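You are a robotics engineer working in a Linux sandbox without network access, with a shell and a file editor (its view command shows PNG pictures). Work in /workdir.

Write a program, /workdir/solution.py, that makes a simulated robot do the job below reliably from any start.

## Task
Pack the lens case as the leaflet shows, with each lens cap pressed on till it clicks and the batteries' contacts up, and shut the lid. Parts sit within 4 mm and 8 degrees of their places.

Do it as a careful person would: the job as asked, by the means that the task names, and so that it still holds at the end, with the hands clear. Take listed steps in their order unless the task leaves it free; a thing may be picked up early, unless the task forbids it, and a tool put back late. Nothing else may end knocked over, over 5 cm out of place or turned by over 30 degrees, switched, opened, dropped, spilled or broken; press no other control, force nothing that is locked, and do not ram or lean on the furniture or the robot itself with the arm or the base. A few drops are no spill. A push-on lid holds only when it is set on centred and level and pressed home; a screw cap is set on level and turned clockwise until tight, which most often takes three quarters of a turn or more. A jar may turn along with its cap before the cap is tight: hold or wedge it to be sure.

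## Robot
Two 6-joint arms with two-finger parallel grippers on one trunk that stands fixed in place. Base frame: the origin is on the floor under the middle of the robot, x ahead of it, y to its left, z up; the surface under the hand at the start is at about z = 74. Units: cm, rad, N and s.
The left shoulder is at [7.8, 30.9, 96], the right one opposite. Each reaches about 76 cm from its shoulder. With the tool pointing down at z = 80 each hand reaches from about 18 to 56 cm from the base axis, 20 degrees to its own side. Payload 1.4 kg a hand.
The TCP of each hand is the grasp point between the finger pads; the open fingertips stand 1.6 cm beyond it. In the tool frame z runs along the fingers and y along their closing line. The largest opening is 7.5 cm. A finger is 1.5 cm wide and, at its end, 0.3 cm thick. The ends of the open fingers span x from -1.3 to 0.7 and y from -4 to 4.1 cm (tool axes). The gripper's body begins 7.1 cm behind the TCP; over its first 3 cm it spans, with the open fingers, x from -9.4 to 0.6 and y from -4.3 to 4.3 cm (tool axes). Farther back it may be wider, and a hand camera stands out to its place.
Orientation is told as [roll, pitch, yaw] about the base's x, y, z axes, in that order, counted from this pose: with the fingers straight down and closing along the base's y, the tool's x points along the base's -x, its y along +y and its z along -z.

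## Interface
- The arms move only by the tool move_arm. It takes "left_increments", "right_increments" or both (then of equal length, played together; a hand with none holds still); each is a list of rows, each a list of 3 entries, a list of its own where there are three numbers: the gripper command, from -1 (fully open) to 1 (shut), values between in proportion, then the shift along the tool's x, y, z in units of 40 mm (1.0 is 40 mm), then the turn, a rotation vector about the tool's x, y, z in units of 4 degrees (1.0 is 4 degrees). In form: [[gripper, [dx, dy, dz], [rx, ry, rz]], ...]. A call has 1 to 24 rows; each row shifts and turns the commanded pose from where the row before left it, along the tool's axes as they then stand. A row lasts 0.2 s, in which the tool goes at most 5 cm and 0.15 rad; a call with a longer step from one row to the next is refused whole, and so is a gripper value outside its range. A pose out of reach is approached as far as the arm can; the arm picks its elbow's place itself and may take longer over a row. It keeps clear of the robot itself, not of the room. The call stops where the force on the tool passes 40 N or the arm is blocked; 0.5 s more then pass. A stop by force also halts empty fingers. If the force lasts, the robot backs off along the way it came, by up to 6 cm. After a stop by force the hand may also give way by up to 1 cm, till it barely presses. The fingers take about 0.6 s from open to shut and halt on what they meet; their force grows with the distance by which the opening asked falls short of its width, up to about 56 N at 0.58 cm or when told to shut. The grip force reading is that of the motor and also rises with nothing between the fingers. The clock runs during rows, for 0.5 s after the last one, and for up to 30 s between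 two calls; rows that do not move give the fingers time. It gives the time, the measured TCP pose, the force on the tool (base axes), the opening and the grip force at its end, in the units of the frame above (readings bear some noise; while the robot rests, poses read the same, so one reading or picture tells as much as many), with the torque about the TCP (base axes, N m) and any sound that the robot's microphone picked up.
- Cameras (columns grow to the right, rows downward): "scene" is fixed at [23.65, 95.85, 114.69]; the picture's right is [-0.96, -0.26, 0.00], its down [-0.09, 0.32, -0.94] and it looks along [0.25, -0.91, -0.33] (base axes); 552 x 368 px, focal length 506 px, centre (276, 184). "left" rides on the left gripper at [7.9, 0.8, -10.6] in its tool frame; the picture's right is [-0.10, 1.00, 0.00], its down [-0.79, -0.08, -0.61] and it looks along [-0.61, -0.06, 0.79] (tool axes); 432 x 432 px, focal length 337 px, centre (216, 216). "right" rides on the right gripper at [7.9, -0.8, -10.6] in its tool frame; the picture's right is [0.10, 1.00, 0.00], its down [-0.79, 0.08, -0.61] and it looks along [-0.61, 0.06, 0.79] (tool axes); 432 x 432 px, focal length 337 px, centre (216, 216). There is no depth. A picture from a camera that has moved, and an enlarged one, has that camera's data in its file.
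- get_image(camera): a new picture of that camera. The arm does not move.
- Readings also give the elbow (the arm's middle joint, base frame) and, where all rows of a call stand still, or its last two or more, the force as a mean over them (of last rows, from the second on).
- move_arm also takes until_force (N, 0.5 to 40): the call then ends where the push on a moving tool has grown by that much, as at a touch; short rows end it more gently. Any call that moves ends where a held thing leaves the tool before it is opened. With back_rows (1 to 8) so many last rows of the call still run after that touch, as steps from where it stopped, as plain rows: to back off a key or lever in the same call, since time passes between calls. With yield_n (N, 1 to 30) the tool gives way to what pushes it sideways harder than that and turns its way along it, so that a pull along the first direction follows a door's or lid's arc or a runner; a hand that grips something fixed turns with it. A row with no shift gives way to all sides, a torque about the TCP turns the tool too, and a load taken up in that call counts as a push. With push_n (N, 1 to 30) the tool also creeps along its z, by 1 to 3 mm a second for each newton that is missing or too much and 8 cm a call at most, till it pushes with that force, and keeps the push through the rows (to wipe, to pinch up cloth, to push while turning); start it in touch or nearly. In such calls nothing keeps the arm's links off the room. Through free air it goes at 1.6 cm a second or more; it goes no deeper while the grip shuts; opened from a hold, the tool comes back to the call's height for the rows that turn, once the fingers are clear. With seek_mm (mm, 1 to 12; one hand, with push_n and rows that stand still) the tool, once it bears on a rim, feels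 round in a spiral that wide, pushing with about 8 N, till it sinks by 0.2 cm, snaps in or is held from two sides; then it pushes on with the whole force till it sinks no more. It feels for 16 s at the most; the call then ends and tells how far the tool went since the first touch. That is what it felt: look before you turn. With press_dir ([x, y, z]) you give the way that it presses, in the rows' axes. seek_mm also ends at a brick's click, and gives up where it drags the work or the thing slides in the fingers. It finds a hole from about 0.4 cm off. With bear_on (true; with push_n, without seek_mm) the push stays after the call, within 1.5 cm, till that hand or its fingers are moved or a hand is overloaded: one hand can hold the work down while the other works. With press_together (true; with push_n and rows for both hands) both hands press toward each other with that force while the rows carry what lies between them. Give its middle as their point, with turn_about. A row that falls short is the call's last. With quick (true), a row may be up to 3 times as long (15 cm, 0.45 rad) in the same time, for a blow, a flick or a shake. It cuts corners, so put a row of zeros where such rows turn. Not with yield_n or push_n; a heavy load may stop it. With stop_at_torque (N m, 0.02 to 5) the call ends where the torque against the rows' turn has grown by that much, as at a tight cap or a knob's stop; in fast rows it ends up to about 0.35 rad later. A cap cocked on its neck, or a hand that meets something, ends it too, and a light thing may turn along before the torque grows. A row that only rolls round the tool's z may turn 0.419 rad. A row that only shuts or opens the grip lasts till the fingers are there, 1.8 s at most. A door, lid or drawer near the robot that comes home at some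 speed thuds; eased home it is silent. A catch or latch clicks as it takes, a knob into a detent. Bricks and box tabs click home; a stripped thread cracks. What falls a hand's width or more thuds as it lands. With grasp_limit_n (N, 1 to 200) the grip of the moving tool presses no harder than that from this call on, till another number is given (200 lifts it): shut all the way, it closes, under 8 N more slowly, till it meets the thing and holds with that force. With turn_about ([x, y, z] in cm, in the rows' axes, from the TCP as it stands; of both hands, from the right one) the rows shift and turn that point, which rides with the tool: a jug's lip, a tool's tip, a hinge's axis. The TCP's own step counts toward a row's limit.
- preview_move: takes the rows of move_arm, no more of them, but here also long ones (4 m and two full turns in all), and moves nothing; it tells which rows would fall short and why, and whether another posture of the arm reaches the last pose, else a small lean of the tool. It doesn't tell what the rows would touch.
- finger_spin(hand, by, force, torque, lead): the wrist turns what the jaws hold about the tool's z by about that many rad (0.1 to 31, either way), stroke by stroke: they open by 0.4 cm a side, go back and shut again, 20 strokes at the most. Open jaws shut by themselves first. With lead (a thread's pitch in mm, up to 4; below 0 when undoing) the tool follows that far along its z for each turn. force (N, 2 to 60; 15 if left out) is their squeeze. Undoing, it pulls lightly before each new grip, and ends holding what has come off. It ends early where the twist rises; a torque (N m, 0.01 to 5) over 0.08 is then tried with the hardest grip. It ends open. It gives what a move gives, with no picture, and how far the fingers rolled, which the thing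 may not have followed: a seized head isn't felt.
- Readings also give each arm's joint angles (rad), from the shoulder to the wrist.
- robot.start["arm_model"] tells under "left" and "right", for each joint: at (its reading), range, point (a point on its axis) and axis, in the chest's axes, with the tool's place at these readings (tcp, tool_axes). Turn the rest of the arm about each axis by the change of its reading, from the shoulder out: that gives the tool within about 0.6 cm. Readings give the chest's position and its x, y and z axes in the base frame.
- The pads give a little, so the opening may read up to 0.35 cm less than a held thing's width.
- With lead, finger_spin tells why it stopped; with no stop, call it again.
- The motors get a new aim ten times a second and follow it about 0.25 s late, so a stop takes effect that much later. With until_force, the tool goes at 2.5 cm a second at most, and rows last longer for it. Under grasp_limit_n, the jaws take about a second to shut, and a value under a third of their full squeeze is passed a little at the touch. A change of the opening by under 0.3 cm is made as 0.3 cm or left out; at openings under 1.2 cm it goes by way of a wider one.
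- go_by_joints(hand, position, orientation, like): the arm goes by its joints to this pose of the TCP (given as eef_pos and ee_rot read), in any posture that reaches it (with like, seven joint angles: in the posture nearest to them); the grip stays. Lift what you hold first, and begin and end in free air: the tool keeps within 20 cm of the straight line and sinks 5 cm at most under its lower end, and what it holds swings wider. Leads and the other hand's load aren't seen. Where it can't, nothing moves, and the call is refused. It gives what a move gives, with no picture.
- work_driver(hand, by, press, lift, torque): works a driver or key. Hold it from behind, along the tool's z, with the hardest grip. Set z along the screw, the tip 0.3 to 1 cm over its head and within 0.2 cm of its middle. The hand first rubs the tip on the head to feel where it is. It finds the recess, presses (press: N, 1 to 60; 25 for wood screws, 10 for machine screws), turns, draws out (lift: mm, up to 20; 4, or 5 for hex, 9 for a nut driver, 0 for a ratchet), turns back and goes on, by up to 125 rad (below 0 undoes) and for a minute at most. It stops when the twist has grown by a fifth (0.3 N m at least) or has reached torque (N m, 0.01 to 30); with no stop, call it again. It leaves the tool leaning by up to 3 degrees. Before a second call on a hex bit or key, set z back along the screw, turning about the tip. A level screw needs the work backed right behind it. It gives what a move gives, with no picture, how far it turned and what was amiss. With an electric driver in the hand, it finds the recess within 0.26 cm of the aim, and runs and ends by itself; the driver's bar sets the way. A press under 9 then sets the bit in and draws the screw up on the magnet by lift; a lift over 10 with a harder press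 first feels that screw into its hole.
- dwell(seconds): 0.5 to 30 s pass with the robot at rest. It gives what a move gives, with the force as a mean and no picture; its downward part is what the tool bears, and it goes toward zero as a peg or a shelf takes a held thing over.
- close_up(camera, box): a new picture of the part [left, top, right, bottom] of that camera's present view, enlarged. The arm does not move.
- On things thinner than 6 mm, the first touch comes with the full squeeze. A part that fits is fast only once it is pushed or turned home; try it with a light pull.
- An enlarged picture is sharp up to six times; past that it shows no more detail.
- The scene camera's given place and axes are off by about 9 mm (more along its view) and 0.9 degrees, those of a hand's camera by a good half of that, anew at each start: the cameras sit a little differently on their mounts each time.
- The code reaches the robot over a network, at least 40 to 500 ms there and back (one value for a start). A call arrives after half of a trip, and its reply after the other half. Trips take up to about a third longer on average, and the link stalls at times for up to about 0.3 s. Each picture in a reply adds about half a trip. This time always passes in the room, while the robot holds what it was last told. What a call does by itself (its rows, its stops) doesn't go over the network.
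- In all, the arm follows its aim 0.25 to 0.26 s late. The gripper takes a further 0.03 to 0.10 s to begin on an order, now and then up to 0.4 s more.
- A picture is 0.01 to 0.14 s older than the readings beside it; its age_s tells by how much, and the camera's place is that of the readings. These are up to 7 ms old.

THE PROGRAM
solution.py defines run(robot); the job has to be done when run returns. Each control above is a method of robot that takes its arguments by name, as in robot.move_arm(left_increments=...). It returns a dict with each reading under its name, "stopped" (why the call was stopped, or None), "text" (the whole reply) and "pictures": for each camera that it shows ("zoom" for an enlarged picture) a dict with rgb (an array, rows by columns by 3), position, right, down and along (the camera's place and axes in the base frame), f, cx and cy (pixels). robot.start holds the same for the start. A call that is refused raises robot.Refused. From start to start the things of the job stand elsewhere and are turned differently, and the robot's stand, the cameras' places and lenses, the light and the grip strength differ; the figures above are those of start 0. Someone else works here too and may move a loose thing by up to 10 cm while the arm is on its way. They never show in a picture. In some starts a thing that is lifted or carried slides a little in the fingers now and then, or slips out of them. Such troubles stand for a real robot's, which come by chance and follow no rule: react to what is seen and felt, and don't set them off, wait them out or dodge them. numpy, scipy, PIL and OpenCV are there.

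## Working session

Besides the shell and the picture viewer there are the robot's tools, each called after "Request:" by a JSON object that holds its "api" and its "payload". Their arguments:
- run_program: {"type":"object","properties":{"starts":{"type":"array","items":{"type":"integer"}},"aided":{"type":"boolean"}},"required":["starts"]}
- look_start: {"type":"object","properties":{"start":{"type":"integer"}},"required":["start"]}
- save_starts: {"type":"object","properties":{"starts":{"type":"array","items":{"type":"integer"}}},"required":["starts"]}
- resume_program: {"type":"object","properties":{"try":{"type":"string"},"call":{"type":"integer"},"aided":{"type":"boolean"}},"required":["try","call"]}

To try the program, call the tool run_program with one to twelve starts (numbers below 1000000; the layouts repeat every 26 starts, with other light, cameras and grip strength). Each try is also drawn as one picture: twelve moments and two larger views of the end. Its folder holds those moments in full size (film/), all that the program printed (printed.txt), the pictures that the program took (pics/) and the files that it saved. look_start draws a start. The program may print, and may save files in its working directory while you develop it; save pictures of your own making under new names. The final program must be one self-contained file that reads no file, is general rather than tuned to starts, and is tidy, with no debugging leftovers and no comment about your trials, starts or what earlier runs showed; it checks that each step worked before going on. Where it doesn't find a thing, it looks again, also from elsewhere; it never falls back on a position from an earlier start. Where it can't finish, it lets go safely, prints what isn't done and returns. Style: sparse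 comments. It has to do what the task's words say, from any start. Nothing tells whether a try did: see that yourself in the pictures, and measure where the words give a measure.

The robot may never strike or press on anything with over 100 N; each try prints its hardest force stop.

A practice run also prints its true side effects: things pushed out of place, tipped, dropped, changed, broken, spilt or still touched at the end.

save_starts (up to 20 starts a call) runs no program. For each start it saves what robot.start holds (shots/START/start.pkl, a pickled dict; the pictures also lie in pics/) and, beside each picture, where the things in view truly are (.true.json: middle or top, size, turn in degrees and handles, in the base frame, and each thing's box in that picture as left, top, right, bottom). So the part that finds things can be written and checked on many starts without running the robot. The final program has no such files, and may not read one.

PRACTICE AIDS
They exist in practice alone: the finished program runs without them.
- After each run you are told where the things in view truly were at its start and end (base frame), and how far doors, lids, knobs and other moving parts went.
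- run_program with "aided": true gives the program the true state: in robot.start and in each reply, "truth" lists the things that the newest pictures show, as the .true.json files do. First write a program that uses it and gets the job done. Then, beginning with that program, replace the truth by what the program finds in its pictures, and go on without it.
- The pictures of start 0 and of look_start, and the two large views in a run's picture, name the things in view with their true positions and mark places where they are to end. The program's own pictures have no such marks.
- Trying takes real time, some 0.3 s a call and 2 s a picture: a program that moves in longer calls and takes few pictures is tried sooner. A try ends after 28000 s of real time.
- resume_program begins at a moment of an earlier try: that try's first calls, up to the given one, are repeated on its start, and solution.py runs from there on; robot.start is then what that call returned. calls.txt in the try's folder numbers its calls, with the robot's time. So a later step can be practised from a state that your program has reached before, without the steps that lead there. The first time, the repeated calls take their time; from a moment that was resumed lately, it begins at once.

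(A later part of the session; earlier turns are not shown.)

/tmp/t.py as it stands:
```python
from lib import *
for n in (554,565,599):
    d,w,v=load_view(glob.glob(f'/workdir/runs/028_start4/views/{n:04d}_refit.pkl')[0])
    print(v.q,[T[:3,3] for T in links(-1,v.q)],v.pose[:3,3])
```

```bash
cd /workdir; cat src/i_hands.py
```

```text
# Taking things and putting them down.

class Hands(Lookout):
    def pick(self, carry):
        arm, part, grip = carry.arm, carry.part, carry.grip
        self.use(arm)
        across, expected = breadth(part, grip), part.pose
        arm.set_width(min(across + 1.7, 7.5), grasp_limit_n=SQUEEZE[part.kind])
        tool = expected @ grip
        arm.travel(arm.joints(hover(tool, hover_height(tool))))
        pose = self.inspect(arm, part)
        if pose is None:
            self.lose(part)
        if norm(pose[:2, 3] - expected[:2, 3]) > 1:
            raise Trouble(f'the {part.name} has moved')
        tool = pose @ grip
        arm.go(hover(tool, BITE[part.kind] + 0.6))
        arm.settle(hover(tool, BITE[part.kind] + 0.6), 0.25, 0.4)
        arm.go(tool, 0.6)
        for higher in (0, 0.25, 0.5):
            arm.settle(shift(z=higher) @ tool, 0.15, 0.12)
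            arm.set_width(0, 6)
            misfit = arm.width - across + 0.1
            if abs(misfit) < 0.35:
                break
            arm.set_width(min(across + 1.7, 7.5), 3)
            if misfit < 0.4 - across:
                self.world.empty.append(pose[:2, 3])
                self.lose(part)
            # Only a lens that was taken by its wider ring is worth another try, a little higher.
            if part.kind != 'lens' or not 0 < misfit < 1 or higher > 0.4:
                raise Trouble(f'the grip on the {part.name} failed')
        # The closing fingers centre the part and square it up.
        arm.hold = arm.first_hold = from_twist(to_twist(inv(arm.tool) @ tool) * [1, 0, 1, 0, 1, 0]) @ inv(grip)
        arm.held, arm.held_width = part, arm.width
        arm.go(shift(z=2.5) @ arm.tool, 0.5)
        self.check_hold(arm)

    def lose(self, part):
        thing = self.world.rack if part.kind == 'filter' else part
        self.lost, thing.pose = thing.pose[:3, 3], None
        raise Trouble(f'the {thing.name} is not where it was')

    def check_hold(self, arm, view=None):
        """Finds how the part sits in the fingers; it may have slid or swung about the pads."""
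        part = arm.held
        view = view or self.view(arm, part.solid(arm.tool @ arm.hold).corners(0.6))
        x, z, pitch = grid(span(0.66, 0.06), span(1.2, 0.06) - 0.24, span(24 * DEG, 1.5 * DEG))
        holds = shift(x, 0, z + 1.1) @ turn(1, pitch) @ shift(z=-1.1) @ arm.first_hold
        unlikely = 0.09 * np.log1p((x * x + z * z) / 0.16 + (pitch / 0.06) ** 2)
        hold = holds[np.argmax(match(view, part.close, view.tool @ holds, 0.06) - unlikely)]
        R = np.kron(np.eye(2), hold[:3, :3])
        fit = Fit(view, part.close, inv(arm.mount) @ hold, (0.14, 0.08, 0.05),
                  R.T @ doubt(0.05, 0.06, 0.05, 0.015, 0.01, 0.015) @ R)
        if fit.support > 0.6:
            arm.hold = arm.mount @ fit.pose
        part.pose = arm.tool @ arm.hold

    def tool_for(self, arm, pose, planned):
        """The tool's pose that puts the held part at pose, turned as near to the planned one as the part allows."""
        tool = pose @ inv(arm.hold)
        error = wrap(yaw_of(planned @ turn(2, np.pi / 2)) - yaw_of(tool @ turn(2, np.pi / 2)))
        return pose @ turn(2, error - wrap(error, arm.held.period) if arm.held.period else error) @ inv(arm.hold)

    def sight(self, arm, seat):
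        """The held part's place as the hand's camera has it from here, and whether it failed to show as it should."""
        world, part = self.world, arm.held
        part.pose = arm.tool @ arm.hold
        view = self.view(arm).without([part.solid()])
        case = world.see_case(view)
        missed, case = case is None and world.shown(view) >= 30, world.case if case is None else case
        if part.kind != 'cap':
            self.check_hold(arm)
            return case @ seat, missed
        lens = world.part('lens', part.colour)
        lens.pose = case @ lens.seat
        view = self.view(arm, np.vstack([part.solid().corners(0.4), DEPTH * EZ + lens.solid().corners(0.3)[:20]]))
        self.check_hold(arm, view)
        view = view.without([part.solid()])
        fit = Fit(view, world.unhidden(view, lens.model, lens.pose, (lens, part)) or lens.model, inv(view.pose) @ lens.pose,
                  (0.35, 0.2, 0.1, 0.06), doubt(0.15, 0.15, 0.04, 0.003, 0.003, 0.001))
        return (fit.world @ inv(lens.seat) @ seat, False) if fit.support > 0.5 else (case @ seat, missed)

    def insert(self, carry):
        world, arm, part = self.world, carry.arm, carry.part
        depth = CAP_DEPTH if part.kind == 'cap' else DEPTH
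        goal = world.case @ carry.seat

        def target(up):
            tool = self.tool_for(arm, goal, carry.pose @ carry.grip)
            if slack(arm.joints(tool)) < -0.1 or lean_of(inv(carry.pose @ carry.grip) @ tool) > 12 * DEG:
                raise Trouble(f'the {part.name} has swung in the fingers')
            return shift(z=up) @ tool

        def height():
            return (inv(goal) @ arm.tool @ arm.hold)[2, 3]

        arm.travel(arm.joints(target(rise(part))))
        goal, missed_before = self.sight(arm, carry.seat)
        for nudge in (0, 0, -0.2, 0.2, 0):
            arm.go(target(depth + 1))
            arm.settle(target(depth + 1), 0.2, 0.3)
            goal, missed = self.sight(arm, carry.seat)
            if missed and missed_before:
                world.case_lost = True
                raise Trouble('the case is not where it was')
            goal, missed_before = shift(*nudge * unit(arm.tool[:3, 0] * [1, 1, 0])) @ goal, missed
            arm.go(target(depth + 0.45), 0.3)
            arm.settle(target(depth + 0.45), 0.1, 0.2)
            if (self.press_on if part.kind == 'cap' else self.slide_in)(arm, target, height):
                arm.line(shift(z=-0.2) @ arm.tool, 0.6)
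                self.let_go(arm, 1.0)
                part.seat = carry.seat
                arm.go(shift(z=4) @ arm.tool)
                return self.check_seat(arm, part)
            arm.line(arm.tool, 0.6)
            arm.go(shift(z=depth + 1.2 - height()) @ arm.tool, 0.5)
            self.check_hold(arm)
        raise Trouble(f'the {part.name} does not go in')

    def check_seat(self, arm, part):
        world = self.world
        seated = world.case @ part.seat
        view = self.view(arm, part.solid(seated).corners(1.0))
        poses = seated @ shift(*grid(span(0.48, 0.08), span(0.48, 0.08), np.arange(-0.4, DEPTH + 0.3, 0.1)))
        scores = match(view, world.unhidden(view, part.close, seated, (part,)) or part.close, poses, 0.08)
        return view, poses, scores

    def slide_in(self, arm, target, height):
        """Lowers the part into its pocket; one that catches on the rim is led back to the middle and wiggled."""
        arm.line(target(DEPTH - 1.8), 0.25)
        aside = np.zeros(3)
        for radius in (0, 0, 0.3, 0.55):
            if height() > DEPTH - 0.7:
                aside = np.clip(aside + (target(0) - arm.tool)[:3, 3] * [1, 1, 0], -1, 1)
                arm.push(shift(*aside) @ target(height()), -5 * EZ, 0.3)
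            if height() > DEPTH - 0.7 and radius:
                arm.play([shift(*step) @ arm.aim for step in circle(0, 0, 0, radius, 8)[0]] + [arm.aim])
        if height() < DEPTH - 0.7:
            arm.line(target(-0.7), 0.3)
        if 0.4 <= height() < DEPTH - 0.7:
            arm.push(target(0), -7 * EZ)
        return height() < 0.5

    def press_on(self, arm, target, height):
        """Presses straight down till the cap clicks; one that stays on the lens's rim is felt round it first."""
        arm.heard = ''
        arm.line(target(CAP_DEPTH - 0.5), 0.2)
        arm.push(target(height()), -5 * EZ)
        if height() > CAP_DEPTH - 0.35:
            down = {'press_dir': (-arm.tool[2, :3]).tolist()}
            if arm.play([], 3, push_n=12, seek_mm=4, **down):
                arm.play([shift(z=-0.3 * k) @ arm.aim for k in (1, 2, 3)], 0, until_force=0.5)
        for force in (11, 17, 24):
            if 'snap' not in arm.heard and height() < CAP_DEPTH - 0.35:
                arm.push(target(height()), -force * EZ)
        return 'snap' in arm.heard

    def let_go(self, arm, room):
        arm.set_width(min(arm.width + room, 7.5), 2)
        arm.held.pose, arm.held = arm.tool @ arm.hold, None
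        arm.take_up()

    def set_down(self, carry):
        arm, part = carry.arm, carry.part

        def target(up):
            return shift(z=up) @ self.tool_for(arm, carry.pose, carry.pose @ carry.grip)

        arm.travel(arm.joints(target(2.5)))
        self.check_hold(arm)
        arm.go(target(0.6), 0.6)
        arm.settle(target(0.6), 0.4, 0.25)
        arm.line(target(-0.7), 0.25)
        arm.line(shift(z=-0.15) @ arm.tool, 0.4)
        self.let_go(arm, 1.8)
        part.pose = level(part.pose, TABLE)
        arm.go(hover(arm.tool, hover_height(arm.tool)), 0.7)
        if self.inspect(arm, part) is None:
            self.lose(part)

    def carry(self, carry):
        self.pick(carry)
        (self.set_down if carry.seat is None else self.insert)(carry)

    def drag(self, drag):
        world, arm = self.world, drag.arm
        self.use(arm)
        arm.set_width(0, 3)
        costs = [pin_strain(arm, world, case, drag.pocket) for case in (world.case, drag.poses[-1])]
        choice = np.unravel_index(np.argmin(sum(costs)), costs[0].shape)

        def pin(way):
            return pin_poses(arm, (world.case @ np.r_[drag.pocket, 0, 1])[:2] + way * drag.way)[choice]

        def gone():
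            return (arm.tool @ shift(z=1.6) - pin(0) @ shift(z=1.6))[:2, 3] @ drag.way

        arm.travel(arm.joints(hover(pin(0), PIN_DEPTH + 5)))
        world.see_case(self.view(arm))
        arm.go(hover(pin(0), PIN_DEPTH + 0.6), 0.7)
        arm.settle(hover(pin(0), PIN_DEPTH + 0.6), 0.25, 0.3)
        arm.line(hover(pin(0), -0.3), 0.4)
        short = arm.tool[2, 3] - pin(0)[2, 3]
        if short > PIN_DEPTH - 0.6:
            raise Trouble('the fingers do not go into the pocket')
        end, force = drag.length + (1.5 if drag.pocket[1] > 0 else 0.7), 0.0
        for _ in range(30):
            before = gone()
            if before > end - 0.4 or force > 26 or arm.tool[2, 3] > pin(before)[2, 3] + max(short + 0.5, 1.2):
                break
            # Fingers that lean against the way would ride out of the pocket unless they bear down.
            arm.push(pin(min(before + 1.5, end)), force * np.r_[drag.way, min(drag.way @ arm.tool[:2, 2], 0)], 0.7)
            force = max(force + 3 * (min(1.3, end - before) - gone() + before), 0)
        share = int(np.clip(gone() - end + drag.length - 0.5, 0, len(drag.poses) - 1))
        arm.line(shift(*-0.5 * drag.way) @ arm.tool, 0.7)
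        arm.take_up()
        world.calibration.put_case(drag.poses[share], 1.5)
        world.case_lost = True
        arm.go(hover(arm.tool, PIN_DEPTH + 5))

    def find_case(self):
        """Looks for the case where it is thought to be, then all around."""
        world, views = self.world, []
        for arm in sorted(self.arms, key=lambda arm: norm(arm.q - arm.park), reverse=True) * 2:
            self.use(arm)
            points = apply(world.case, CASE_EDGES.place[::5])
            for view in self.view_of(arm, points, ('case',), 30 + 4 * len(views)):
                views.append(view)
                world.calibration.put_case(world.case, 1.5)
                if world.see_case(view) is not None or len(views) > 1 and world.search_case(views):
                    world.case_lost = False
                    return
        raise Trouble('the case was not found')

    def swing(self, swing):
        world, (_, arm, way, goal) = self.world, swing
        self.use(arm)
        arm.set_width(7.5, 3)
        angles = lid_angles(way, world.lid, goal - LID_PLAY * (goal == LID_AJAR), 1.3, int(abs(goal - world.lid) / 0.05) + 2)
        tools = lid_path(world.case, way, angles)
        arm.travel(arm.joints(tools[0] @ shift(z=-5)))
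        for back in (2.5, 0):
            arm.go(tools[0] @ shift(z=-back), 0.7)
            arm.settle(tools[0] @ shift(z=-back), 0.3, 0.3)
        arm.play(fk(arm.side, arm.joints(tools)))
        world.lid = goal
        if goal:
            arm.go(lid_path(world.case, way, np.array([goal]))[0], 0.5)
            arm.go(arm.tool @ shift(z=-5), 0.7)
        else:
            out = -(world.case @ turn(2, way[2]))[:3, 0]
            arm.line(shift(*2.4 * out - 0.3 * EZ) @ tools[-1], 0.2)
            arm.go(shift(*1.2 * out + 6 * EZ) @ arm.tool)
        self.see_lid(arm)

    def see_lid(self, arm):
        world, angles = self.world, np.radians(np.arange(-3, 112, 0.7))
        points = apply(lid_frame(world.case, world.lid), oblong(0, -HINGE, 2, 31, 17.4, 3)[0])
        for distance in (34, 42):
            for view in self.view_of(arm, points, ('case', 'lid', *world.parts), distance):
                scores = match(view, LID_EDGES, lid_frame(world.case, angles), 0.35)
                fit = Fit(view, LID_EDGES, inv(view.pose) @ lid_frame(world.case, angles[scores.argmax()]),
                          (0.6, 0.4, 0.2, 0.1), doubt(0.3, 0.3, 0.2, 0.04, 0.004, 0.012))
                if fit.support > 0.5 and fit.count > 30:
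                    angle = -to_twist(inv(world.case) @ fit.world)[3]
                    world.lid = 0.0 if angle < 3 * DEG else LID_OPEN if angle > LID_OPEN - 4 * DEG else angle
                    return

    def put_back(self, arm):
        """Stands the held part on the table, however it sits in the fingers."""
        part, grip = arm.held, inv(arm.hold)
        solids = self.world.solids((part,)) + STAND
        spots = free_spots(self.world, part, solids, 3000)[0]
        tips = apply(grip, hand_balls(arm.width)[:, :3])[:, 2] - hand_balls(arm.width)[:, 3]
        tool = shift(z=max(0.2 - tips.min(), 0)) @ spots @ grip
        cost = strain(arm, [tool, shift(z=2.5) @ tool, hover(tool, 5)], solids, np.full(len(spots), min(arm.width + 1.8, 7.5)))
        cost += norm(tool[:, :3, 3] - arm.tool[:3, 3]) / 15
        if not np.isfinite(cost).any():
            raise Trouble(f'there is nowhere to put the {part.name}')
        self.set_down(Carry(cost.min(), arm, part, grip, spots[cost.argmin()], None))
```

```bash
cd /workdir; cat src/j_job.py; cat dev/b.sh dev/build.py dev/full.py dev/dbg.py dev/drop.py
```

```text
# Deciding what to do next.

KINDS = 'lens', 'cap', 'filter', 'battery'
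LIMIT = {'take': 5.5, 'lens': 4.5, 'cap': 4.5, 'filter': 4.5, 'battery': 4.5, 'lid': 4.0}
Need = namedtuple('Need', 'part strain limit')


def least_strain(picks, places):
    return min(table.min() for table in picks.values()) + min(table.min() for _, _, table in places)


class Planner(Hands):
    def around(self, part, case=None, skip=(), lid=None):
        """The solids to stay clear of while handling a part; a cap is to touch its lens."""
        lenses = [p for p in self.world.parts if part.kind == 'cap' and p.colour == part.colour and p.seat is not None]
        return self.world.solids((part, *skip, *lenses), case, lid) + STAND

    def picks(self, part, pose, solids):
        return {arm: pick_strain(arm, part, pose, solids) for arm in self.arms}

    def places(self, part, case, solids):
        return [(arm, seat, place_strain(arm, part, case @ seat, solids))
                for arm in self.arms for seat in self.world.free_seats(part)]

    def direct(self, part, picks, places, case):
        return cheapest(best_carry(arm, part, picks[arm], table, case @ seat, seat) for arm, seat, table in places)

    def aside(self, part, case, avoid=()):
        """To the best spot on the table from which to take the part to its seat once the case is at this pose."""
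        picks = self.picks(part, part.pose, self.around(part))
        places = self.places(part, case, self.around(part, case, self.world.loose(), LID_OPEN))
        solids = self.world.solids((part,)) + STAND + case_solids(case)
        options = [Carry(np.inf, None, part, None, None, None)]
        for spot, room in list(zip(*free_spots(self.world, part, solids + list(avoid), 800)))[:50]:
            there = self.picks(part, spot, solids)
            first = cheapest(best_carry(arm, part, picks[arm], there[arm], spot) for arm in picks)
            second = min(self.direct(part, there, places, case).cost, 10)
            options.append(first._replace(cost=first.cost + second + 4 / room + norm(spot[:3, 3] - part.pose[:3, 3]) / 80))
        return cheapest(options)

    def next_carry(self, part):
        """Straight to its seat, or first to a spot where the same or the other hand can take it better."""
        solids, case = self.around(part), self.world.case
        picks, places = self.picks(part, part.pose, solids), self.places(part, case, solids)
        direct = self.direct(part, picks, places, case)
        if direct.cost <= least_strain(picks, places) + {'cap': 1.5, 'filter': 10}.get(part.kind, 3):
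            return direct
        relay = self.aside(part, case)
        return direct if direct.cost < relay.cost else relay

    def unblock(self, parts):
        """The carry that takes away a neighbour which keeps the hands from one of these parts."""
        case = self.world.case
        standing = [p for p in self.world.loose() if p.kind != 'filter' and p.pose is not None]
        for part in parts:
            near = sorted(set(standing) - {part}, key=lambda p: norm(p.pose[:2, 3] - part.pose[:2, 3]))[:4]
            for others in [[p] for p in near] + [near]:
                picks = self.picks(part, part.pose, self.around(part, skip=others))
                places = self.places(part, case, self.around(part, skip=others, lid=LID_OPEN))
                if others and np.isfinite(least_strain(picks, places)):
                    keep_out = [Solid(part.pose, (-9, 9), (-9, 9), (0, 6), 9)]
                    carry = cheapest(self.aside(other, case, keep_out) for other in others)
                    if np.isfinite(carry.cost):
                        return carry
        return None

    def taking(self, part, *lids):
        """The need to reach a part with the lid at one of these angles. The limit allows for a far part's own strain."""
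        def strain_at(case):
            return min(table.min() for lid in lids
                       for table in self.picks(part, part.pose, self.around(part, case, self.world.loose(), lid)).values())
        return Need(part, strain_at, max(LIMIT['take'], strain_at(shift(x=500)) + 1.5))

    def placing(self, part, seat):
        earlier = [p for p in self.world.loose() if KINDS.index(p.kind) <= KINDS.index(part.kind)]

        def strain_at(case):
            solids = self.around(part, case, self.world.loose(), LID_OPEN)
            solids += [p.solid(case @ s) for p in earlier for s in p.seats() if norm(s[:2, 3] - seat[:2, 3]) > 1]
            return min(place_strain(arm, part, case @ seat, solids).min() for arm in self.arms)
        return Need(part, strain_at, LIMIT[part.kind])

    def shutting(self):
        def strain_at(case):
            return min(plan_lid(arm, self.world, case, LID_OPEN, 0.0, self.world.loose()).cost for arm in self.arms)
        return Need(None, strain_at, LIMIT['lid'])

    def swing_to(self, goal):
        return cheapest(plan_lid(arm, self.world, self.world.case, self.world.lid, goal) for arm in self.arms)

    def pull_options(self, case, pockets, discs, least):
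        """Every drag from this pose by an arm that reaches a pocket, with the discs that it comes too near."""
        ways = circle(0, 0, 0, 1, 16)[0][:, :2]
        corners = case_solids(shift())[0].corners()
        front = min(apply(self.world.case, corners)[:, 0].min() - 0.5, self.world.table[0, 0] + 0.5)
        for pocket in pockets:
            cost, arm = cheapest((pin_strain(arm, self.world, case, pocket, self.world.loose()).min(), arm) for arm in self.arms)
            if cost < 5:
                poses = trail(case, pocket, ways, 11)
                near = np.logical_or.accumulate(clearance(poses, discs) < least, 1)
                on_table = apply(poses, corners)[..., 0].min(-1) > front
                for k, length in zip(*grid(range(len(ways)), (3, 5, 7, 9, 11))):
                    if on_table[k, length - 1]:
                        yield (Drag(arm, pocket, ways[k], length, poses[k, :length]), near[k, length - 1],
                               cost + 6 * self.bad_pockets.count(tuple(pocket)))

    def plan_drags(self, needs, spare):
        """The cheapest drags after which all needs are met, and the parts to take out of their way first.
        spare holds the needs to reach those parts that can be taken at present."""
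        world, movable = self.world, {need.part for need in spare}
        things = [t for t in world.loose() + [world.rack] if t.pose is not None]
        owners = np.array([t for t in things for _ in outline(t)] + [None] * len(world.leaflet_outline()))
        discs = np.vstack([outline(t) for t in things] + [world.leaflet_outline()])
        least = np.minimum(clearance(world.case, discs) - 0.2, 1.5)
        pockets = {tuple(seat[:2, 3]) for p in world.loose('lens') + world.loose('battery') for seat in world.free_seats(p)}
        heap, order, tried, expanded = [(0.0, 0, (), frozenset(), False)], itertools.count(1), set(), set()

        def cell(case, size):
            return tuple(np.round(np.r_[case[:2, 3], 18 * yaw_of(case)] / size))

        def holds(need, drag):
            return all(need.strain(case) < need.limit - 0.7 for case in drag.poses[:-3:-1])

        def pinned(drag):
            return pin_strain(drag.arm, world, drag.poses[-1], drag.pocket, world.loose()).min() < 5

        while heap and len(tried) < 2500:
            cost, _, drags, in_way, done = heapq.heappop(heap)
            if done:
                return drags, in_way
            case = drags[-1].poses[-1] if drags else world.case
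            if drags and cell(case, 2) not in tried:
                unmet = next((need for need in needs if not holds(need, drags[-1])), None)
                if unmet:
                    needs = [unmet] + [need for need in needs if need is not unmet]
                elif pinned(drags[-1]):
                    buried = {need.part for need in spare if not holds(need, drags[-1])} - in_way
                    heapq.heappush(heap, (cost + 3 * len(buried), next(order), drags, in_way | buried, True))
                else:
                    continue
                tried.add(cell(case, 2))
            if len(drags) < 4 and cell(case, 4) not in expanded and (not drags or pinned(drags[-1])):
                expanded.add(cell(case, 4))
                for drag, near, effort in self.pull_options(case, map(np.array, sorted(pockets)), discs, least):
                    met = frozenset(owners[near]) - in_way
                    if met <= movable and cell(drag.poses[-1], 2) not in tried:
                        extra = 2.5 + drag.length / 6 + effort / 2 + 3 * len(met)
                        heapq.heappush(heap, (cost + extra, next(order), drags + (drag,), in_way | met, False))
        return None

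    def next_move(self):
        """The case is slid till all is in reach, parts behind the lid are fetched with it half lowered, then all is packed."""
        world, case, loose = self.world, self.world.case, self.world.loose()
        if not loose:
            return self.swing_to(0.0)
        known = [p for p in loose if p.pose is not None]
        spare = [need for need in (self.taking(p, LID_OPEN) for p in known) if need.strain(case) <= need.limit]
        shut_in = [p for p in known if p not in [need.part for need in spare]]
        lowered = world.lid if world.lid < 1.4 else LID_AJAR + LID_PLAY
        behind = [n.part for n in (self.taking(p, lowered) for p in shut_in)
                  if n.part.kind != 'filter' and n.strain(case) <= n.limit and n.part.failures < 6]
        if world.lid < LID_OPEN:
            carry = cheapest([Carry(np.inf, *[None] * 5)] + [self.aside(p, case, case_solids(case)) for p in behind])
            carry = carry if np.isfinite(carry.cost) else self.unblock(behind)
            if carry:
                return carry
            for part in shut_in:
                part.failures += 3
            return self.swing_to(LID_OPEN)
        due = next(world.loose(kind) for kind in KINDS if world.loose(kind))
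        needs = [self.taking(p, LID_OPEN) if p.kind == 'filter' else self.taking(p, LID_OPEN, LID_AJAR + LID_PLAY)
                 for p in shut_in + [need.part for need in spare if need.part.kind == 'filter']]
        needs = [need for need in needs if np.isfinite(need.limit)] + [self.shutting()]
        needs += [self.placing(p, seat) for p in {p.name: p for p in loose}.values() for seat in world.free_seats(p)]
        spare = [need for need in spare if need.part.kind != 'filter']
        unmet = [need for need in needs if need.strain(case) > need.limit]
        if len(known) < len(loose) and self.peeks < 1 and np.isfinite(self.swing_to(LID_AJAR).cost):
            self.peeks += 1
            return self.swing_to(LID_AJAR)
        plan = unmet and self.hopeful and self.plan_drags(unmet + [n for n in needs if n not in unmet], spare)
        self.hopeful = self.hopeful and plan is not None
        if plan:
            return self.clear_way(*plan, due)
        carries = [self.next_carry(p) for p in due if p.pose is not None and p not in behind]
        carry = min(carries, key=lambda carry: carry.cost + 2 * carry.part.failures, default=None)
        if behind and np.isfinite(self.swing_to(LID_AJAR).cost):
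            self.hopeful = True
            return self.swing_to(LID_AJAR)
        if carry and np.isfinite(carry.cost):
            return carry
        for need in unmet:
            plan = need.part in due and self.plan_drags([need], spare)
            if plan:
                return self.clear_way(*plan, due)
        if not carries:
            raise Trouble(f'the {due[0].name} was not found')
        return self.unblock([carry.part for carry in carries])

    def clear_way(self, drags, in_way, due):
        """Packs or sets aside one of the parts in the case's way; with none left, the first drag."""
        if not in_way:
            return drags[0]
        swept = [s for drag in drags for case in drag.poses[::2] for s in case_solids(case)]
        options = []
        for part in in_way:
            carry = self.next_carry(part) if part in due else None
            if not (carry and carry.seat is not None and carry.cost < 6
                    and all(norm(carry.seat[:2, 3] - drag.pocket) > 1 for drag in drags) and part.kind != 'battery'):
                carry = self.aside(part, drags[-1].poses[-1], swept)
            options.append(carry)
        carry = cheapest(options)
        return carry if np.isfinite(carry.cost) else self.unblock(list(in_way))


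class Packer(Planner):
    def __init__(self, robot):
        super().__init__(robot)
        self.hopeful, self.move, self.peeks, self.bad_pockets = True, None, 0, []

    def pack(self):
        self.survey()
        world, troubles = self.world, 0
        for _ in range(90):
            try:
                if troubles and self.move is not None:
                    self.recover()
                self.step()
                if not world.loose() and world.lid < 3 * DEG:
                    return
            except Trouble as trouble:
                print(trouble)
                troubles += 1 + 4 * (self.move == 'search')
                if troubles > 20:
                    raise
        raise Trouble('it takes too many steps')

    def step(self):
        world = self.world
        self.move = 'search'
        if world.case_lost:
            self.find_case()
        if self.lost is not None:
            self.search([t for t in world.loose() + [world.rack] if t.kind != 'filter'], near=self.lost)
            self.lost = None
        move = self.next_move()
        if move is None:
            raise Trouble('the next part is out of reach')
        self.move = move
        if isinstance(self.move, Swing):
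            if self.move.way is None:
                raise Trouble('the lid is out of reach')
            self.swing(self.move)
            if any(p.pose is None for p in world.parts):
                self.lost = (world.case @ shift(y=HINGE + 9))[:3, 3]
        else:
            (self.drag if isinstance(self.move, Drag) else self.carry)(self.move)
        self.move = None

    def recover(self):
        """Takes back any push, gets the hand clear, and stands a part that it still holds on the table."""
        if isinstance(self.move, Carry):
            self.move.part.failures += 1
        if isinstance(self.move, Drag):
            self.bad_pockets.append(tuple(self.move.pocket))
        self.move = 'recover'
        for arm in self.arms:
            if norm((arm.q - arm.park) * LEVER) < 4:
                continue
            if arm.held is not None and arm.width < arm.held_width - 0.45:
                self.lost, arm.held.pose, arm.held = arm.tool[:3, 3], None, None
            arm.line(arm.tool, 0.6)
            if arm.tool[2, 3] < TABLE + 12:
                arm.go(shift(z=3) @ arm.tool, 0.6)
                arm.go(hover(arm.tool, max(TABLE + 12 - arm.tool[2, 3], 0.0)))
            if arm.held is not None:
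                self.check_hold(arm)
                self.put_back(arm)

    def withdraw(self):
        for arm in self.arms:
            arm.travel(arm.park)


def run(robot):
    packer = Packer(robot)
    try:
        packer.pack()
        packer.withdraw()
    except Trouble as trouble:
        print('Not finished:', trouble)
# usage: b.sh [state.pkl] [extra appendix...]
cd /workdir; st=$1; [ -n "$st" ] && shift
if [ -n "$st" ] && [ "$st" != - ]; then echo "RESUME='/workdir/runs/$st'" > /tmp/res.py; else echo > /tmp/res.py; fi
python dev/build.py dev/dbg.py dev/full.py /tmp/res.py "$@"
import sys,glob
s=''.join(open(f).read() for f in sorted(glob.glob('/workdir/src/[a-z]_*.py')))
for f in sys.argv[1:]: s+='\n\n'+open(f).read()
open('/workdir/solution.py','w').write(s);print(len(s.splitlines()),'lines')
def _tilt(T): return round(np.degrees(np.arccos(np.clip(-T[2,2],-1,1))))
def _nm(s,m):
    if m is None: return
    if isinstance(m,Drag): log('MOVE drag',m.arm.name,m.pocket,m.way,m.length,'from',s.world.case[:2,3],round(yaw_of(s.world.case)/DEG),'to',m.poses[-1][:2,3],round(yaw_of(m.poses[-1])/DEG))
    elif isinstance(m,Swing): log('MOVE lid',m.arm.name,round(m.goal/DEG),round(m.cost,1),m.way)
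    else: log('MOVE',m.part.name,m.arm.name,'tilt',_tilt(m.grip),'cost',round(m.cost,1),'from',m.part.pose[:2,3],'err',true_err(m.part),'SEAT' if m.seat is not None else f'aside {m.pose[:2,3]}')
_next=Packer.next_move
def _n(s):
    save_state(s);m=_next(s);_nm(s,m);return m
Packer.next_move=_n
def _truth(part,seat):
    if 'lens case' not in SPY.truth or not true_poses(part): return ''
    P=min([inv(true_case()@seat)@P for P in true_poses(part)],key=lambda P:norm(P[:3,3]))
    return f"TRUE {P[:3,3]} yaw {round(wrap(yaw_of(P),np.pi)/DEG) if part.period else 0} tilt {[t['tilt'] for t in SPY.truth[tname(part)]]}"
def _ins(s,r,arm,target,height): log('  IN',r,f'h {height():.2f}',arm.force,_truth(arm.held,s.move.seat))
traced(Hands,'slide_in',_ins);traced(Hands,'press_on',_ins)
traced(Hands,'sight',lambda s,r,arm,seat:log('  sight missed',r[1],'elbow %.2f'%(arm.q[2]-BEND),'est',(inv(r[0])@arm.tool@arm.hold)[:3,3],_truth(arm.held,seat)))
traced(Hands,'see_lid',lambda s,r,arm:log('  lid',round(s.world.lid/DEG,1),[t['now'] for t in SPY.truth.get('lens case lid',[])]))
traced(Hands,'find_case',lambda s,r:log('  case',s.world.case[:2,3],round(yaw_of(s.world.case)/DEG),(true_case()[:2,3],round(yaw_of(true_case())/DEG)) if SPY.truth else ''))
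traced(Lookout,'search',lambda s,r,*a,**k:log('  search',r,[(t.name,true_err(t)) for t in s.world.parts+[s.world.rack] if t.seat is None and (true_err(t) in('none',) or true_err(t)!='?' and true_err(t)>0.7)],'leaflet',s.world.leaflet is not None))
def _seat(s,r,arm,part):
    view,poses,scores=r;k=scores.argmax();seated=s.world.case@part.seat;d=(inv(seated)@poses[k])[:3,3]
    snap(view,[(part.close,inv(view.pose)@poses[k],[])],f'seat {scores[k]:.2f}');dump(view,'seat',part=part.name,seat=part.seat)
    log(f'  seat {scores[k]:.2f}',d,_truth(part,part.seat))
traced(Hands,'check_seat',_seat)
traced(World,'measure_table',lambda s,r,v:log('  table',s.table.ravel(),'cal',s.calibration.x[3:]*np.tile([57.3]*6+[1,1,1,57.3,57.3,57.3]*2,2)))
_rec=Packer.recover
def _r(s): log('RECOVER');_rec(s)
Packer.recover=_r
_run=run
def run(robot):
    global SPY,JOB
    SPY=Spy(robot);init=Packer.__init__
    def new(s,r):
        global JOB
        init(s,r);JOB=s
    Packer.__init__=new
    if RESUME:
        j=load_state(Packer,robot,RESUME);Packer.__new__=lambda c,r:j;Packer.__init__=lambda s,r:None;j.survey=lambda:None
    try: _run(SPY)
    except Exception: _tb.print_exc(file=_sys.stdout)
    log('END cpu',round(_time.process_time()))
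import sys as _sys
RESUME=None
_print=print
def print(*a,**k):
    if 'file' not in k and SPY is not None: log('!!',*a)
    _print(*a,**k)
_look=Arm.look
def _lk(s,*a):
    n=SPY.n;v=_look(s,*a)
    if SPY.n>n+1: log('  retook',(SPY.n-n-1)//2,'elbow %.2f'%(s.q[2]-BEND))
    return v
Arm.look=_lk
# ---- development appendix ----
import json as _json, time as _time, pickle as _pickle, traceback as _tb, os as _os
np.set_printoptions(precision=2,suppress=True,linewidth=200)
class Spy:
    def __init__(s,r): s.r=r;s.start=r.start;s.Refused=r.Refused;s.n=0;s.t=0;s.truth={};s.last=r.start;s.note(r.start)
    def note(s,x):
        s.now=x.get('truth') or getattr(s,'now',[])
        new={}
        if x.get('truth'): print(_json.dumps([s.n,s.t,[{k:t[k] for k in('name','centre','yaw','tilt','foot_top_z','now') if k in t} for t in x['truth']]]),file=open('truth.jsonl','a'))
        for t in x.get('truth') or []: new.setdefault(t['name'],[]).append(t)
        for n,l in new.items():
            s.truth[n]=l+[o for o in s.truth.get(n,[]) if n=='camera battery' and len(l)<2 and norm(np.subtract(o['centre'],l[0]['centre']))>3][:1]
    def __getattr__(s,name):
        def f(**k):
            x=getattr(s.r,name)(**k);s.n+=1;s.t=x.get('t',s.t);s.note(x)
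            if 't' in x: s.last=x
            if name!='get_image' and name!='close_up' and JOB is not None:
                for a in JOB.arms:
                    if a.name+'_increments' in k:
                        c=copy.copy(a);c.read(x);rows=k[a.name+'_increments']
                        print(s.n,round(s.t,1),a.name,len(rows),'at',c.tool[:3,3],'off',fk(a.side,c.q)[:3,3]-a.aim[:3,3],'F',c.force,'w',c.width,{q:v for q,v in k.items() if 'incr' not in q},file=open('trace.txt','a'))
                        if len(k)>1: print('   ',x['text'][:600].replace('\n',' | '),file=open('trace.txt','a'))
            for l in x['text'].splitlines():
                if any(w in l.lower() for w in('sound','heard','click','thud','left the','slip')): log('TEXT',l[:200])
            if x.get('stopped'): log('STOP',x['stopped'][:130])
            if x.get('pictures'): s.pic=list(x['pictures'].values())[0]
            return x
        return f
SPY=None;JOB=None
def log(*a): print(f'[{SPY.n} {SPY.t:.0f}s]',*a,file=open('log.txt','a'))
def tname(t): return {'lens':f'{t.colour}-ringed lens','cap':f'{t.colour} lens cap','battery':'camera battery','rack':'filter rack','filter':f'{t.colour} filter'}[t.kind]
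def true_case():
    c=SPY.truth['lens case'][0];return flat(*c['centre'][:2],c['yaw']*DEG,FOAM)@shift(y=1.3)
def true_poses(t): return [flat(*x['centre'][:2],x['yaw']*DEG,x['foot_top_z'][0]) for x in SPY.truth.get(tname(t),[])]
def true_err(t):
    if t.pose is None: return 'none'
    if not true_poses(t) or 'lens case' not in SPY.truth: return '?'
    G=JOB.world.case@inv(true_case());return round(float(min(norm((G@P)[:2,3]-t.pose[:2,3]) for P in true_poses(t))),2)
_vi=View.__init__
def _v(s,p,a): _vi(s,p,a);s.rgb=np.asarray(p['rgb']);s.n=SPY.n
View.__init__=_v
def snap(v,items,tag):
    im=np.ascontiguousarray((255*(v.rgb/255.)**.7).astype(np.uint8));im[np.isnan(v.log[...,0])&(np.indices(im.shape[:2]).sum(0)%12==0)]=0
    for m,T,idx in items:
        for pts,col in((m.place[m.facing(inv(T)[:3,3])],(255,0,255)),(m.place[idx] if len(idx) else m.place[:0],(0,255,255))):
            uv=v.pixels(apply(T,pts))
            for p in uv[np.isfinite(uv[:,0])]:
                if abs(p).max()<3000: cv2.circle(im,(int((p[0]-.5)*16),int((p[1]-.5)*16)),14,col,-1,16,4)
    cv2.putText(im,f'{v.n} {tag}',(4,424),0,0.5,(255,255,0),1,16);_os.makedirs('dbg',exist_ok=True);cv2.imwrite(f'dbg/{v.n:04d}_{tag.split()[0]}.jpg',im[...,::-1])
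_fi=Fit.__init__
def _f(s,view,model,*a,**k): _fi(s,view,model,*a,**k);s.model=model;view.last=s
Fit.__init__=_f
def traced(cls,name,after):
    old=getattr(cls,name)
    def new(s,*a,**k):
        r=old(s,*a,**k);after(s,r,*a,**k);return r
    setattr(cls,name,new)
def _refit(s,r,view,thing,pose,within):
    f=getattr(view,'last',None);tag=f'refit {thing.name} '+(f'm{r.merit:.2f} s{r.support:.2f} moved {r.world[:3,3]-pose[:3,3]}' if r else 'NONE')
    snap(view,[(f.model,f.pose,f.index)] if f else [],tag);log(' ',tag);dump(view,'refit',part=thing.name,pose=pose,within=within)
traced(World,'refit',_refit)
def save_state(j,fn=None):
    w=j.world;_pickle.dump(dict(x=w.calibration.x,P=w.calibration.P,leaflet=w.leaflet,lid=w.lid,table=w.table,things=[(t.pose,t.seat) for t in w.parts+[w.rack]],truth=SPY.truth,n=SPY.n,
        lens={a.name:a.lens for a in j.arms},grip=[a.grip for a in j.arms],more={k:getattr(j,k,None) for k in('hopeful','peeks')}),open(fn or f'state{SPY.n}.pkl','wb'))
def load_state(cls,robot,fn):
    global SPY,JOB
    S=_pickle.load(open(fn,'rb'));SPY=Spy(robot);SPY.start=dict(robot.start,pictures=S['lens']);SPY.n=S['n'];SPY.truth=S['truth'];JOB=j=cls(SPY);w=j.world
    w.calibration.x,w.calibration.P,w.leaflet,w.lid,w.case_known=S['x'],S['P'],S['leaflet'],S['lid'],True
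    w.table=S.get('table',np.array([[25.,-40],[70,40]]))
    for t,(p,k) in zip(w.parts+[w.rack],S['things']):
        t.pose=p;t.seat=None if k is None or k is False else min(t.seats(),key=lambda a:norm((w.case@a-p)[:2,3])) if k is True else k
    for a,g in zip(j.arms,S['grip']): a.grip=g
    j.__dict__.update(S.get('more',{}))
    return j
def dump(v,tag,**k):
    _os.makedirs('views',exist_ok=True);w=JOB.world
    _pickle.dump(dict(png=cv2.imencode('.jpg',v.rgb,[cv2.IMWRITE_JPEG_QUALITY,97,cv2.IMWRITE_JPEG_SAMPLING_FACTOR,0x111111])[1],f=v.f,centre=v.centre,q=v.q,width=v.width,side=v.arm.side,x=w.calibration.x.copy(),truth=SPY.now,known=SPY.truth,things=[(t.pose,t.seat) for t in w.parts+[w.rack]],lid=w.lid,**k),open(f'views/{v.n:04d}_{tag}.pkl','wb'))
_ch=Hands.check_hold
def _check(s,arm,view=None):
    old=arm.hold;view=view or s.view(arm,arm.held.solid(arm.tool@arm.hold).corners(0.6));r=_ch(s,arm,view);f=view.last;new=arm.hold
    snap(view,[(f.model,f.pose,f.index)],f'hold s{f.support:.2f} n{f.count}');dump(view,'hold',part=arm.held.name,first=arm.first_hold,old=old,new=new)
    d=to_twist(shift(z=-1.1)@new@inv(arm.first_hold)@shift(z=1.1))
    log(f'  hold s{f.support:.2f} n{f.count} w{arm.width} shift',d[:3],'turn',d[3:]/DEG);return r
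Hands.check_hold=_check
_sc=World.see_case
def _see(s,view):
    r=_sc(s,view)
    if s.table is not None: dump(view,'case',case=r)
    return r
World.see_case=_see
# deliberate drops: DROP(part) -> bool is asked at each travel with a held part
_rng=np.random.default_rng(5)
DROP=lambda part:False
_travel=Arm.travel
def _tr(s,goal,skip=()):
    if s.held is None or not DROP(s.held): return _travel(s,goal,skip)
    def play(poses,*a,**k):
        del s.play
        poses=list(poses);n=int(_rng.integers(2,len(poses)));held=s.held
        if n>3: s.play(poses[:n-3],0)
        rows=[];g=[s.grip]*min(n,3)+[1-(s.width+1.0)/3.75]*1
        for T,grip in zip(poses[max(n-3,0) if n>3 else 0:],g):
            step,s.aim=to_twist(inv(s.aim)@T),T;rows.append([grip,(step[:3]/4).tolist(),(step[3:]/(4*DEG)).tolist()])
        s.read(s.robot.move_arm(**{s.name+'_increments':rows}));s.aim=fk(s.side,s.q);P=s.tool@s.hold
        s.play([],5) if 0 else None
        s.read(s.robot.move_arm(**{s.name+'_increments':[[1,[0,0,0],[0,0,0]]]*5}))
        log('DROPPED',held.name,'row',n,'of',len(poses),'at',P[:3,3],'lean',round(lean_of(P)/DEG))
        raise Trouble(f'the {held.name} has slipped out')
    s.play=play
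    try: return _travel(s,goal,skip)
    finally: s.__dict__.pop('play',None)
Arm.travel=_tr
```

```bash
cd /workdir; cat dev/ed.py dev/lib.py dev/t.py dev/sim.py dev/rep.sh dev/par.sh; grep -h "seat " runs/03[2-6]*/log.txt | awk '{print $4}' | sort -n | uniq -c | tr '\n' ';'; grep -h "  seat " runs/03[2-6]*/log.txt | sort -k4 -n | head -12
```

```text
def sub(p,a,b):
    p='/workdir/'+p;s=open(p).read();assert s.count(a)==1,(p,a,s.count(a));open(p,'w').write(s.replace(a,b))
def between(p,a,b,new):
    p='/workdir/'+p;s=open(p).read();i=s.index(a);j=s.index(b,i) if b else len(s);open(p,'w').write(s[:i]+new+s[j:])
import sys,glob,pickle,json,time
sys.path.insert(0,'/workdir/dev')
import numpy as np
from common import sheet,camR,load,loadpic
for _f in sorted(glob.glob('/workdir/src/[a-y]_*.py')): exec(compile(open(_f).read(),_f,'exec'))
np.set_printoptions(precision=3,suppress=True,linewidth=170)
SIDE={'left':1,'right':-1}
def rq(h,a):
    s=SIDE[h];return np.array([-s*a[0],a[1],a[3],a[4],-s*(a[5]-np.pi/2),-s*a[6]])
class FakeArm:
    def __init__(s,h): s.side=SIDE[h];s.name=h;s.dq=np.zeros(6);s.mount=camera_mount(s.side);s.q=np.zeros(6);s.width=7.5
    def tool_at(s,q): return fk(s.side,q+s.dq)
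    def view(s,l):
        s.q=rq(s.name,l['read'][s.name+'_joint angles']);s.width=l['read'][s.name+'_gripper_width'];v=View(l['pic'],s);v.rgb=l['pic']['rgb'];return v
def draw(v,items,k=1,g=0.7):
    im=(255*(v.rgb/255.)**g).astype(np.uint8);im=cv2.resize(im,None,fx=k,fy=k,interpolation=cv2.INTER_CUBIC)
    for m,T,col in items:
        uv=v.pixels(apply(T,m.place[m.facing(inv(T)[:3,3])]))
        for p in uv[np.isfinite(uv[:,0])]:
            if abs(p).max()<3000: cv2.circle(im,(int((p[0]*k-.5)*16),int((p[1]*k-.5)*16)),14,col,-1,16,4)
    return im
def survey_log(s):
    f=glob.glob(f'/workdir/runs/009_start{s}/log.pkl')+glob.glob(f'/workdir/runs/011_start{s}/log.pkl')
    return pickle.load(open(f[0],'rb')) if f else None
def truth_db():
    import os
    if os.path.exists('/workdir/dev/truth.json'): return {int(k):v for k,v in json.load(open('/workdir/dev/truth.json')).items()}
    D={}
    for s in range(26):
        th={}
        for t in load(s)[1]+[t for l in survey_log(s) or [] for t in l['truth']]: th[(t['name'],round(t['centre'][0]),round(t['centre'][1]))]=t
        D[s]=list(th.values())
    json.dump(D,open('/workdir/dev/truth.json','w'));return D
import copy
class CalArm(FakeArm):
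    def __init__(s,h,cal): s.side=SIDE[h];s.name=h;s.cal=cal
    def tool_at(s,q): return s.cal.tool(s.side,q)
    @property
    def mount(s): return s.cal.mount(s.side)
def true_case(th):
    c=[t for t in th if t['name']=='lens case'][0];return flat(*c['centre'][:2],c['yaw']*DEG,FOAM)@shift(y=1.3)
def surveyed(s,verbose=False):
    A=survey_log(s);w=World();V=[];w.F=[]
    for h in('right','left'):
        a=CalArm(h,w.calibration);L=[a.view(l) for l in A if l['cam']==h];m=copy.copy(L[0]);m.log=np.mean([x.log for x in L],0)
        if not w.see_fingers(m): print('no fingers',h)
        for v in L: v.hide_gripper()
        V+=L;w.F.append(m)
    return w,V
def tname(t): return {'lens':f'{t.colour}-ringed lens','cap':f'{t.colour} lens cap','battery':'camera battery','rack':'filter rack','filter':f'{t.colour} filter'}[t.kind]
def calibrated(s):
    w,V=surveyed(s);w.calibration.x,w.calibration.P,_=pickle.load(open(f'/tmp/cal{s}.pkl','rb'));w.case_known=True
    th=truth_db()[s];G=w.case@inv(true_case(th));T={}
    for t in th: T.setdefault(t['name'],[]).append(G@flat(*t['centre'][:2],t.get('yaw',0)*DEG))
    return w,V,T
def load_view(fn):
    d=pickle.load(open(fn,'rb'));w=World();w.calibration.x=d['x'];w.case_known=True;w.lid=d['lid']
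    for t,(p,k) in zip(w.parts+[w.rack],d['things']): t.pose,t.seat=p,k
    a=CalArm('left' if d['side']>0 else 'right',w.calibration);a.q=d['q'];a.width=d['width'];rgb=cv2.imdecode(d['png'],1)
    v=View(dict(f=d['f'],cx=d['centre'][0],cy=d['centre'][1],rgb=rgb),a);v.rgb=rgb;v.hide_gripper();v.n=int(fn.split('/')[-1][:4])
    d['thing']=next((t for t in w.parts+[w.rack] if t.name==d.get('part') and (t.kind!='battery' or 'seat' not in d or np.array_equal(t.seat,d['seat']))),None)
    return d,w,v
def tile(ims,c=4,fn='a'):
    ims=list(ims);c=min(c,len(ims));ims+=[ims[0]*0]*(-len(ims)%c);cv2.imwrite(f'/workdir/view/{fn}.png',np.vstack([np.hstack(ims[i:i+c]) for i in range(0,len(ims),c)])[...,::-1])
from lib import *
ims=[]
fs=sorted(glob.glob('/workdir/runs/033_start5/views/*fallen*'))+sorted(glob.glob('/workdir/runs/036_start17/views/*fallen*'))[::3]
for fa in fs:
    d,w,v=load_view(fa);p=d['thing'];t=max(d['known'][tname(p)],key=lambda x:x['tilt'])
    if not [x for x in d['truth'] if x['name']==tname(p)]: continue
    G=w.case@inv(true_case([x for l in d['known'].values() for x in l]));c=apply(G,np.array([t['centre']]))[0]
    if p.kind=='battery':
        p=[q for q in w.parts if q.kind=='battery' and q.pose is None][0]
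        if 'at' not in d and v.n>280: t=min(d['known'][tname(p)],key=lambda x:x['tilt']);c=apply(G,np.array([t['centre']]))[0]
    p.pose=None;p.last_place=c+[3,3,0];t0=time.time()
    if '033' in fa:
        for q in w.parts: 
            if q.pose is not None and q.pose[2,3]>74.65: q.pose=None
    P=w.tumbled_sightings(v,p,13);fine=p.any_side(48)
    print(v.n,p.name,'%.1fs'%(time.time()-t0),'tilt',t['tilt'],[(round(norm((T@p.middle)[:3,3]-c),1),round(lean_of(T)/DEG),round(match(v,fine,T[None],0.06)[0],2)) for T in P])
    ims.append(draw(v,[(fine,inv(v.pose)@T,(255,0,255) if k==0 else (0,255,255)) for k,T in enumerate(P)]))
tile([cv2.resize(i,(360,360),interpolation=cv2.INTER_AREA) for i in ims[:15]],5)
from feas import *
def simulate(s,draw=False):
    j=job_for(s);w=j.world;t0=time.process_time();out=[]
    if s==22: w.part('cap','white').pose=flat(56.2,1.3)
    c0=w.case
    try:
        for _ in range(40):
            m=j.next_move()
            if m is None: raise Trouble('none')
            if isinstance(m,Drag):
                w.calibration.put_case(m.poses[-1],.1);out.append(f'DRAG({m.arm.name[0]} p{m.pocket[0]:.0f},{m.pocket[1]:.0f} {m.length})')
            elif isinstance(m,Swing):
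                w.lid=m.goal+2*DEG*(m.goal==LID_AJAR);out.append(f'LID{m.goal/DEG:.0f}:{m.cost:.1f}')
                if m.goal==0 or m.way is None: break
            else:
                tag=m.part.colour[:1]+m.part.kind[0].upper()+f'{np.degrees(np.arccos(-m.grip[2,2])):.0f}'+m.arm.name[0]
                if m.seat is None: m.part.pose=m.pose;out.append('*'+tag)
                else: m.part.seat=m.seat;out.append(tag+f':{m.cost:.1f}')
    except Trouble as t: out.append('TROUBLE '+str(t))
    print(s,' '.join(out),'| moved',(w.case-c0)[:2,3].round(0),round(wrap(yaw_of(w.case)-yaw_of(c0))/DEG),'t%.0f'%(time.process_time()-t0),flush=True)
if __name__=='__main__':
    for s in map(int,sys.argv[1:]): simulate(s)
# usage: rep.sh RUNPREFIX : short report
for r in /workdir/runs/$1*; do echo "== $(basename $r) moves $(grep -c MOVE $r/log.txt) retries $(grep -c 'IN False' $r/log.txt) $(tail -1 $r/log.txt)"; grep '!!\|heard: [^s]' $r/log.txt | cut -c1-110 | head -${2:-8}; done
export OMP_NUM_THREADS=1 OPENBLAS_NUM_THREADS=1
s=$1; shift; a=(); b=(); i=0; for x in "$@"; do if (( i%2 )); then b+=($x); else a+=($x); fi; i=$((i+1)); done
python $s "${a[@]}" > /tmp/o1 2>&1 & python $s "${b[@]}" > /tmp/o2 2>&1; wait; cat /tmp/o1 /tmp/o2
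      1 0.57;      1 0.66;      1 0.67;      1 0.74;      1 0.75;      1 0.77;      1 0.81;      1 0.82;      3 0.83;      2 0.84;      4 0.85;      6 0.86;      3 0.87;      3 0.88;      1 0.89;      4 0.90;      2 0.91;      3 0.92;      4 0.93;      1 0.94;      6 0.95;      6 0.96;      2 0.97;     12 0.98;     12 0.99;     33 1.00;[234 415s]   seat 0.57 [-0.4   0.24 -0.2 ] TRUE [ 0.12 -0.1   0.  ] yaw 0 tilt [0]
[126 212s]   seat 0.66 [-0.24  0.    0.5 ] TRUE [0.17 0.01 0.  ] yaw 0 tilt [0]
[268 524s]   seat 0.67 [0.08 0.08 0.1 ] TRUE [0.11 0.01 0.  ] yaw 0 tilt [0]
[165 292s]   seat 0.74 [-0.16 -0.08  0.2 ] TRUE [ 0.1  -0.08  0.  ] yaw 0 tilt [0]
[235 350s]   seat 0.75 [0.16 0.24 0.4 ] TRUE [ 0.2  -0.08  0.  ] yaw 0 tilt [0]
[729 1080s]   seat 0.77 [ 0.08 -0.    0.  ] TRUE [0.08 0.03 0.  ] yaw 0 tilt [0]
[294 635s]   seat 0.81 [ 0.24 -0.16 -0.4 ] TRUE [ 0.02 -0.09  0.  ] yaw 0 tilt [0]
[814 1184s]   seat 0.82 [ 0.32 -0.   -0.1 ] TRUE [ 0.13 -0.09  0.  ] yaw 0 tilt [0]
[171 328s]   seat 0.83 [0.08 0.08 0.3 ] TRUE [ 0.02 -0.04  0.  ] yaw 0 tilt [0]
[197 372s]   seat 0.83 [-0.08  0.    0.2 ] TRUE [-0.06 -0.05  0.  ] yaw 0 tilt [0]
[393 705s]   seat 0.83 [-0.08 -0.08  0.2 ] TRUE [-0.1 -0.   0. ] yaw -1 tilt [0]
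[145 284s]   seat 0.84 [-0.08 -0.    0.4 ] TRUE [ 0.02 -0.1   0.  ] yaw 0 tilt [0]
```

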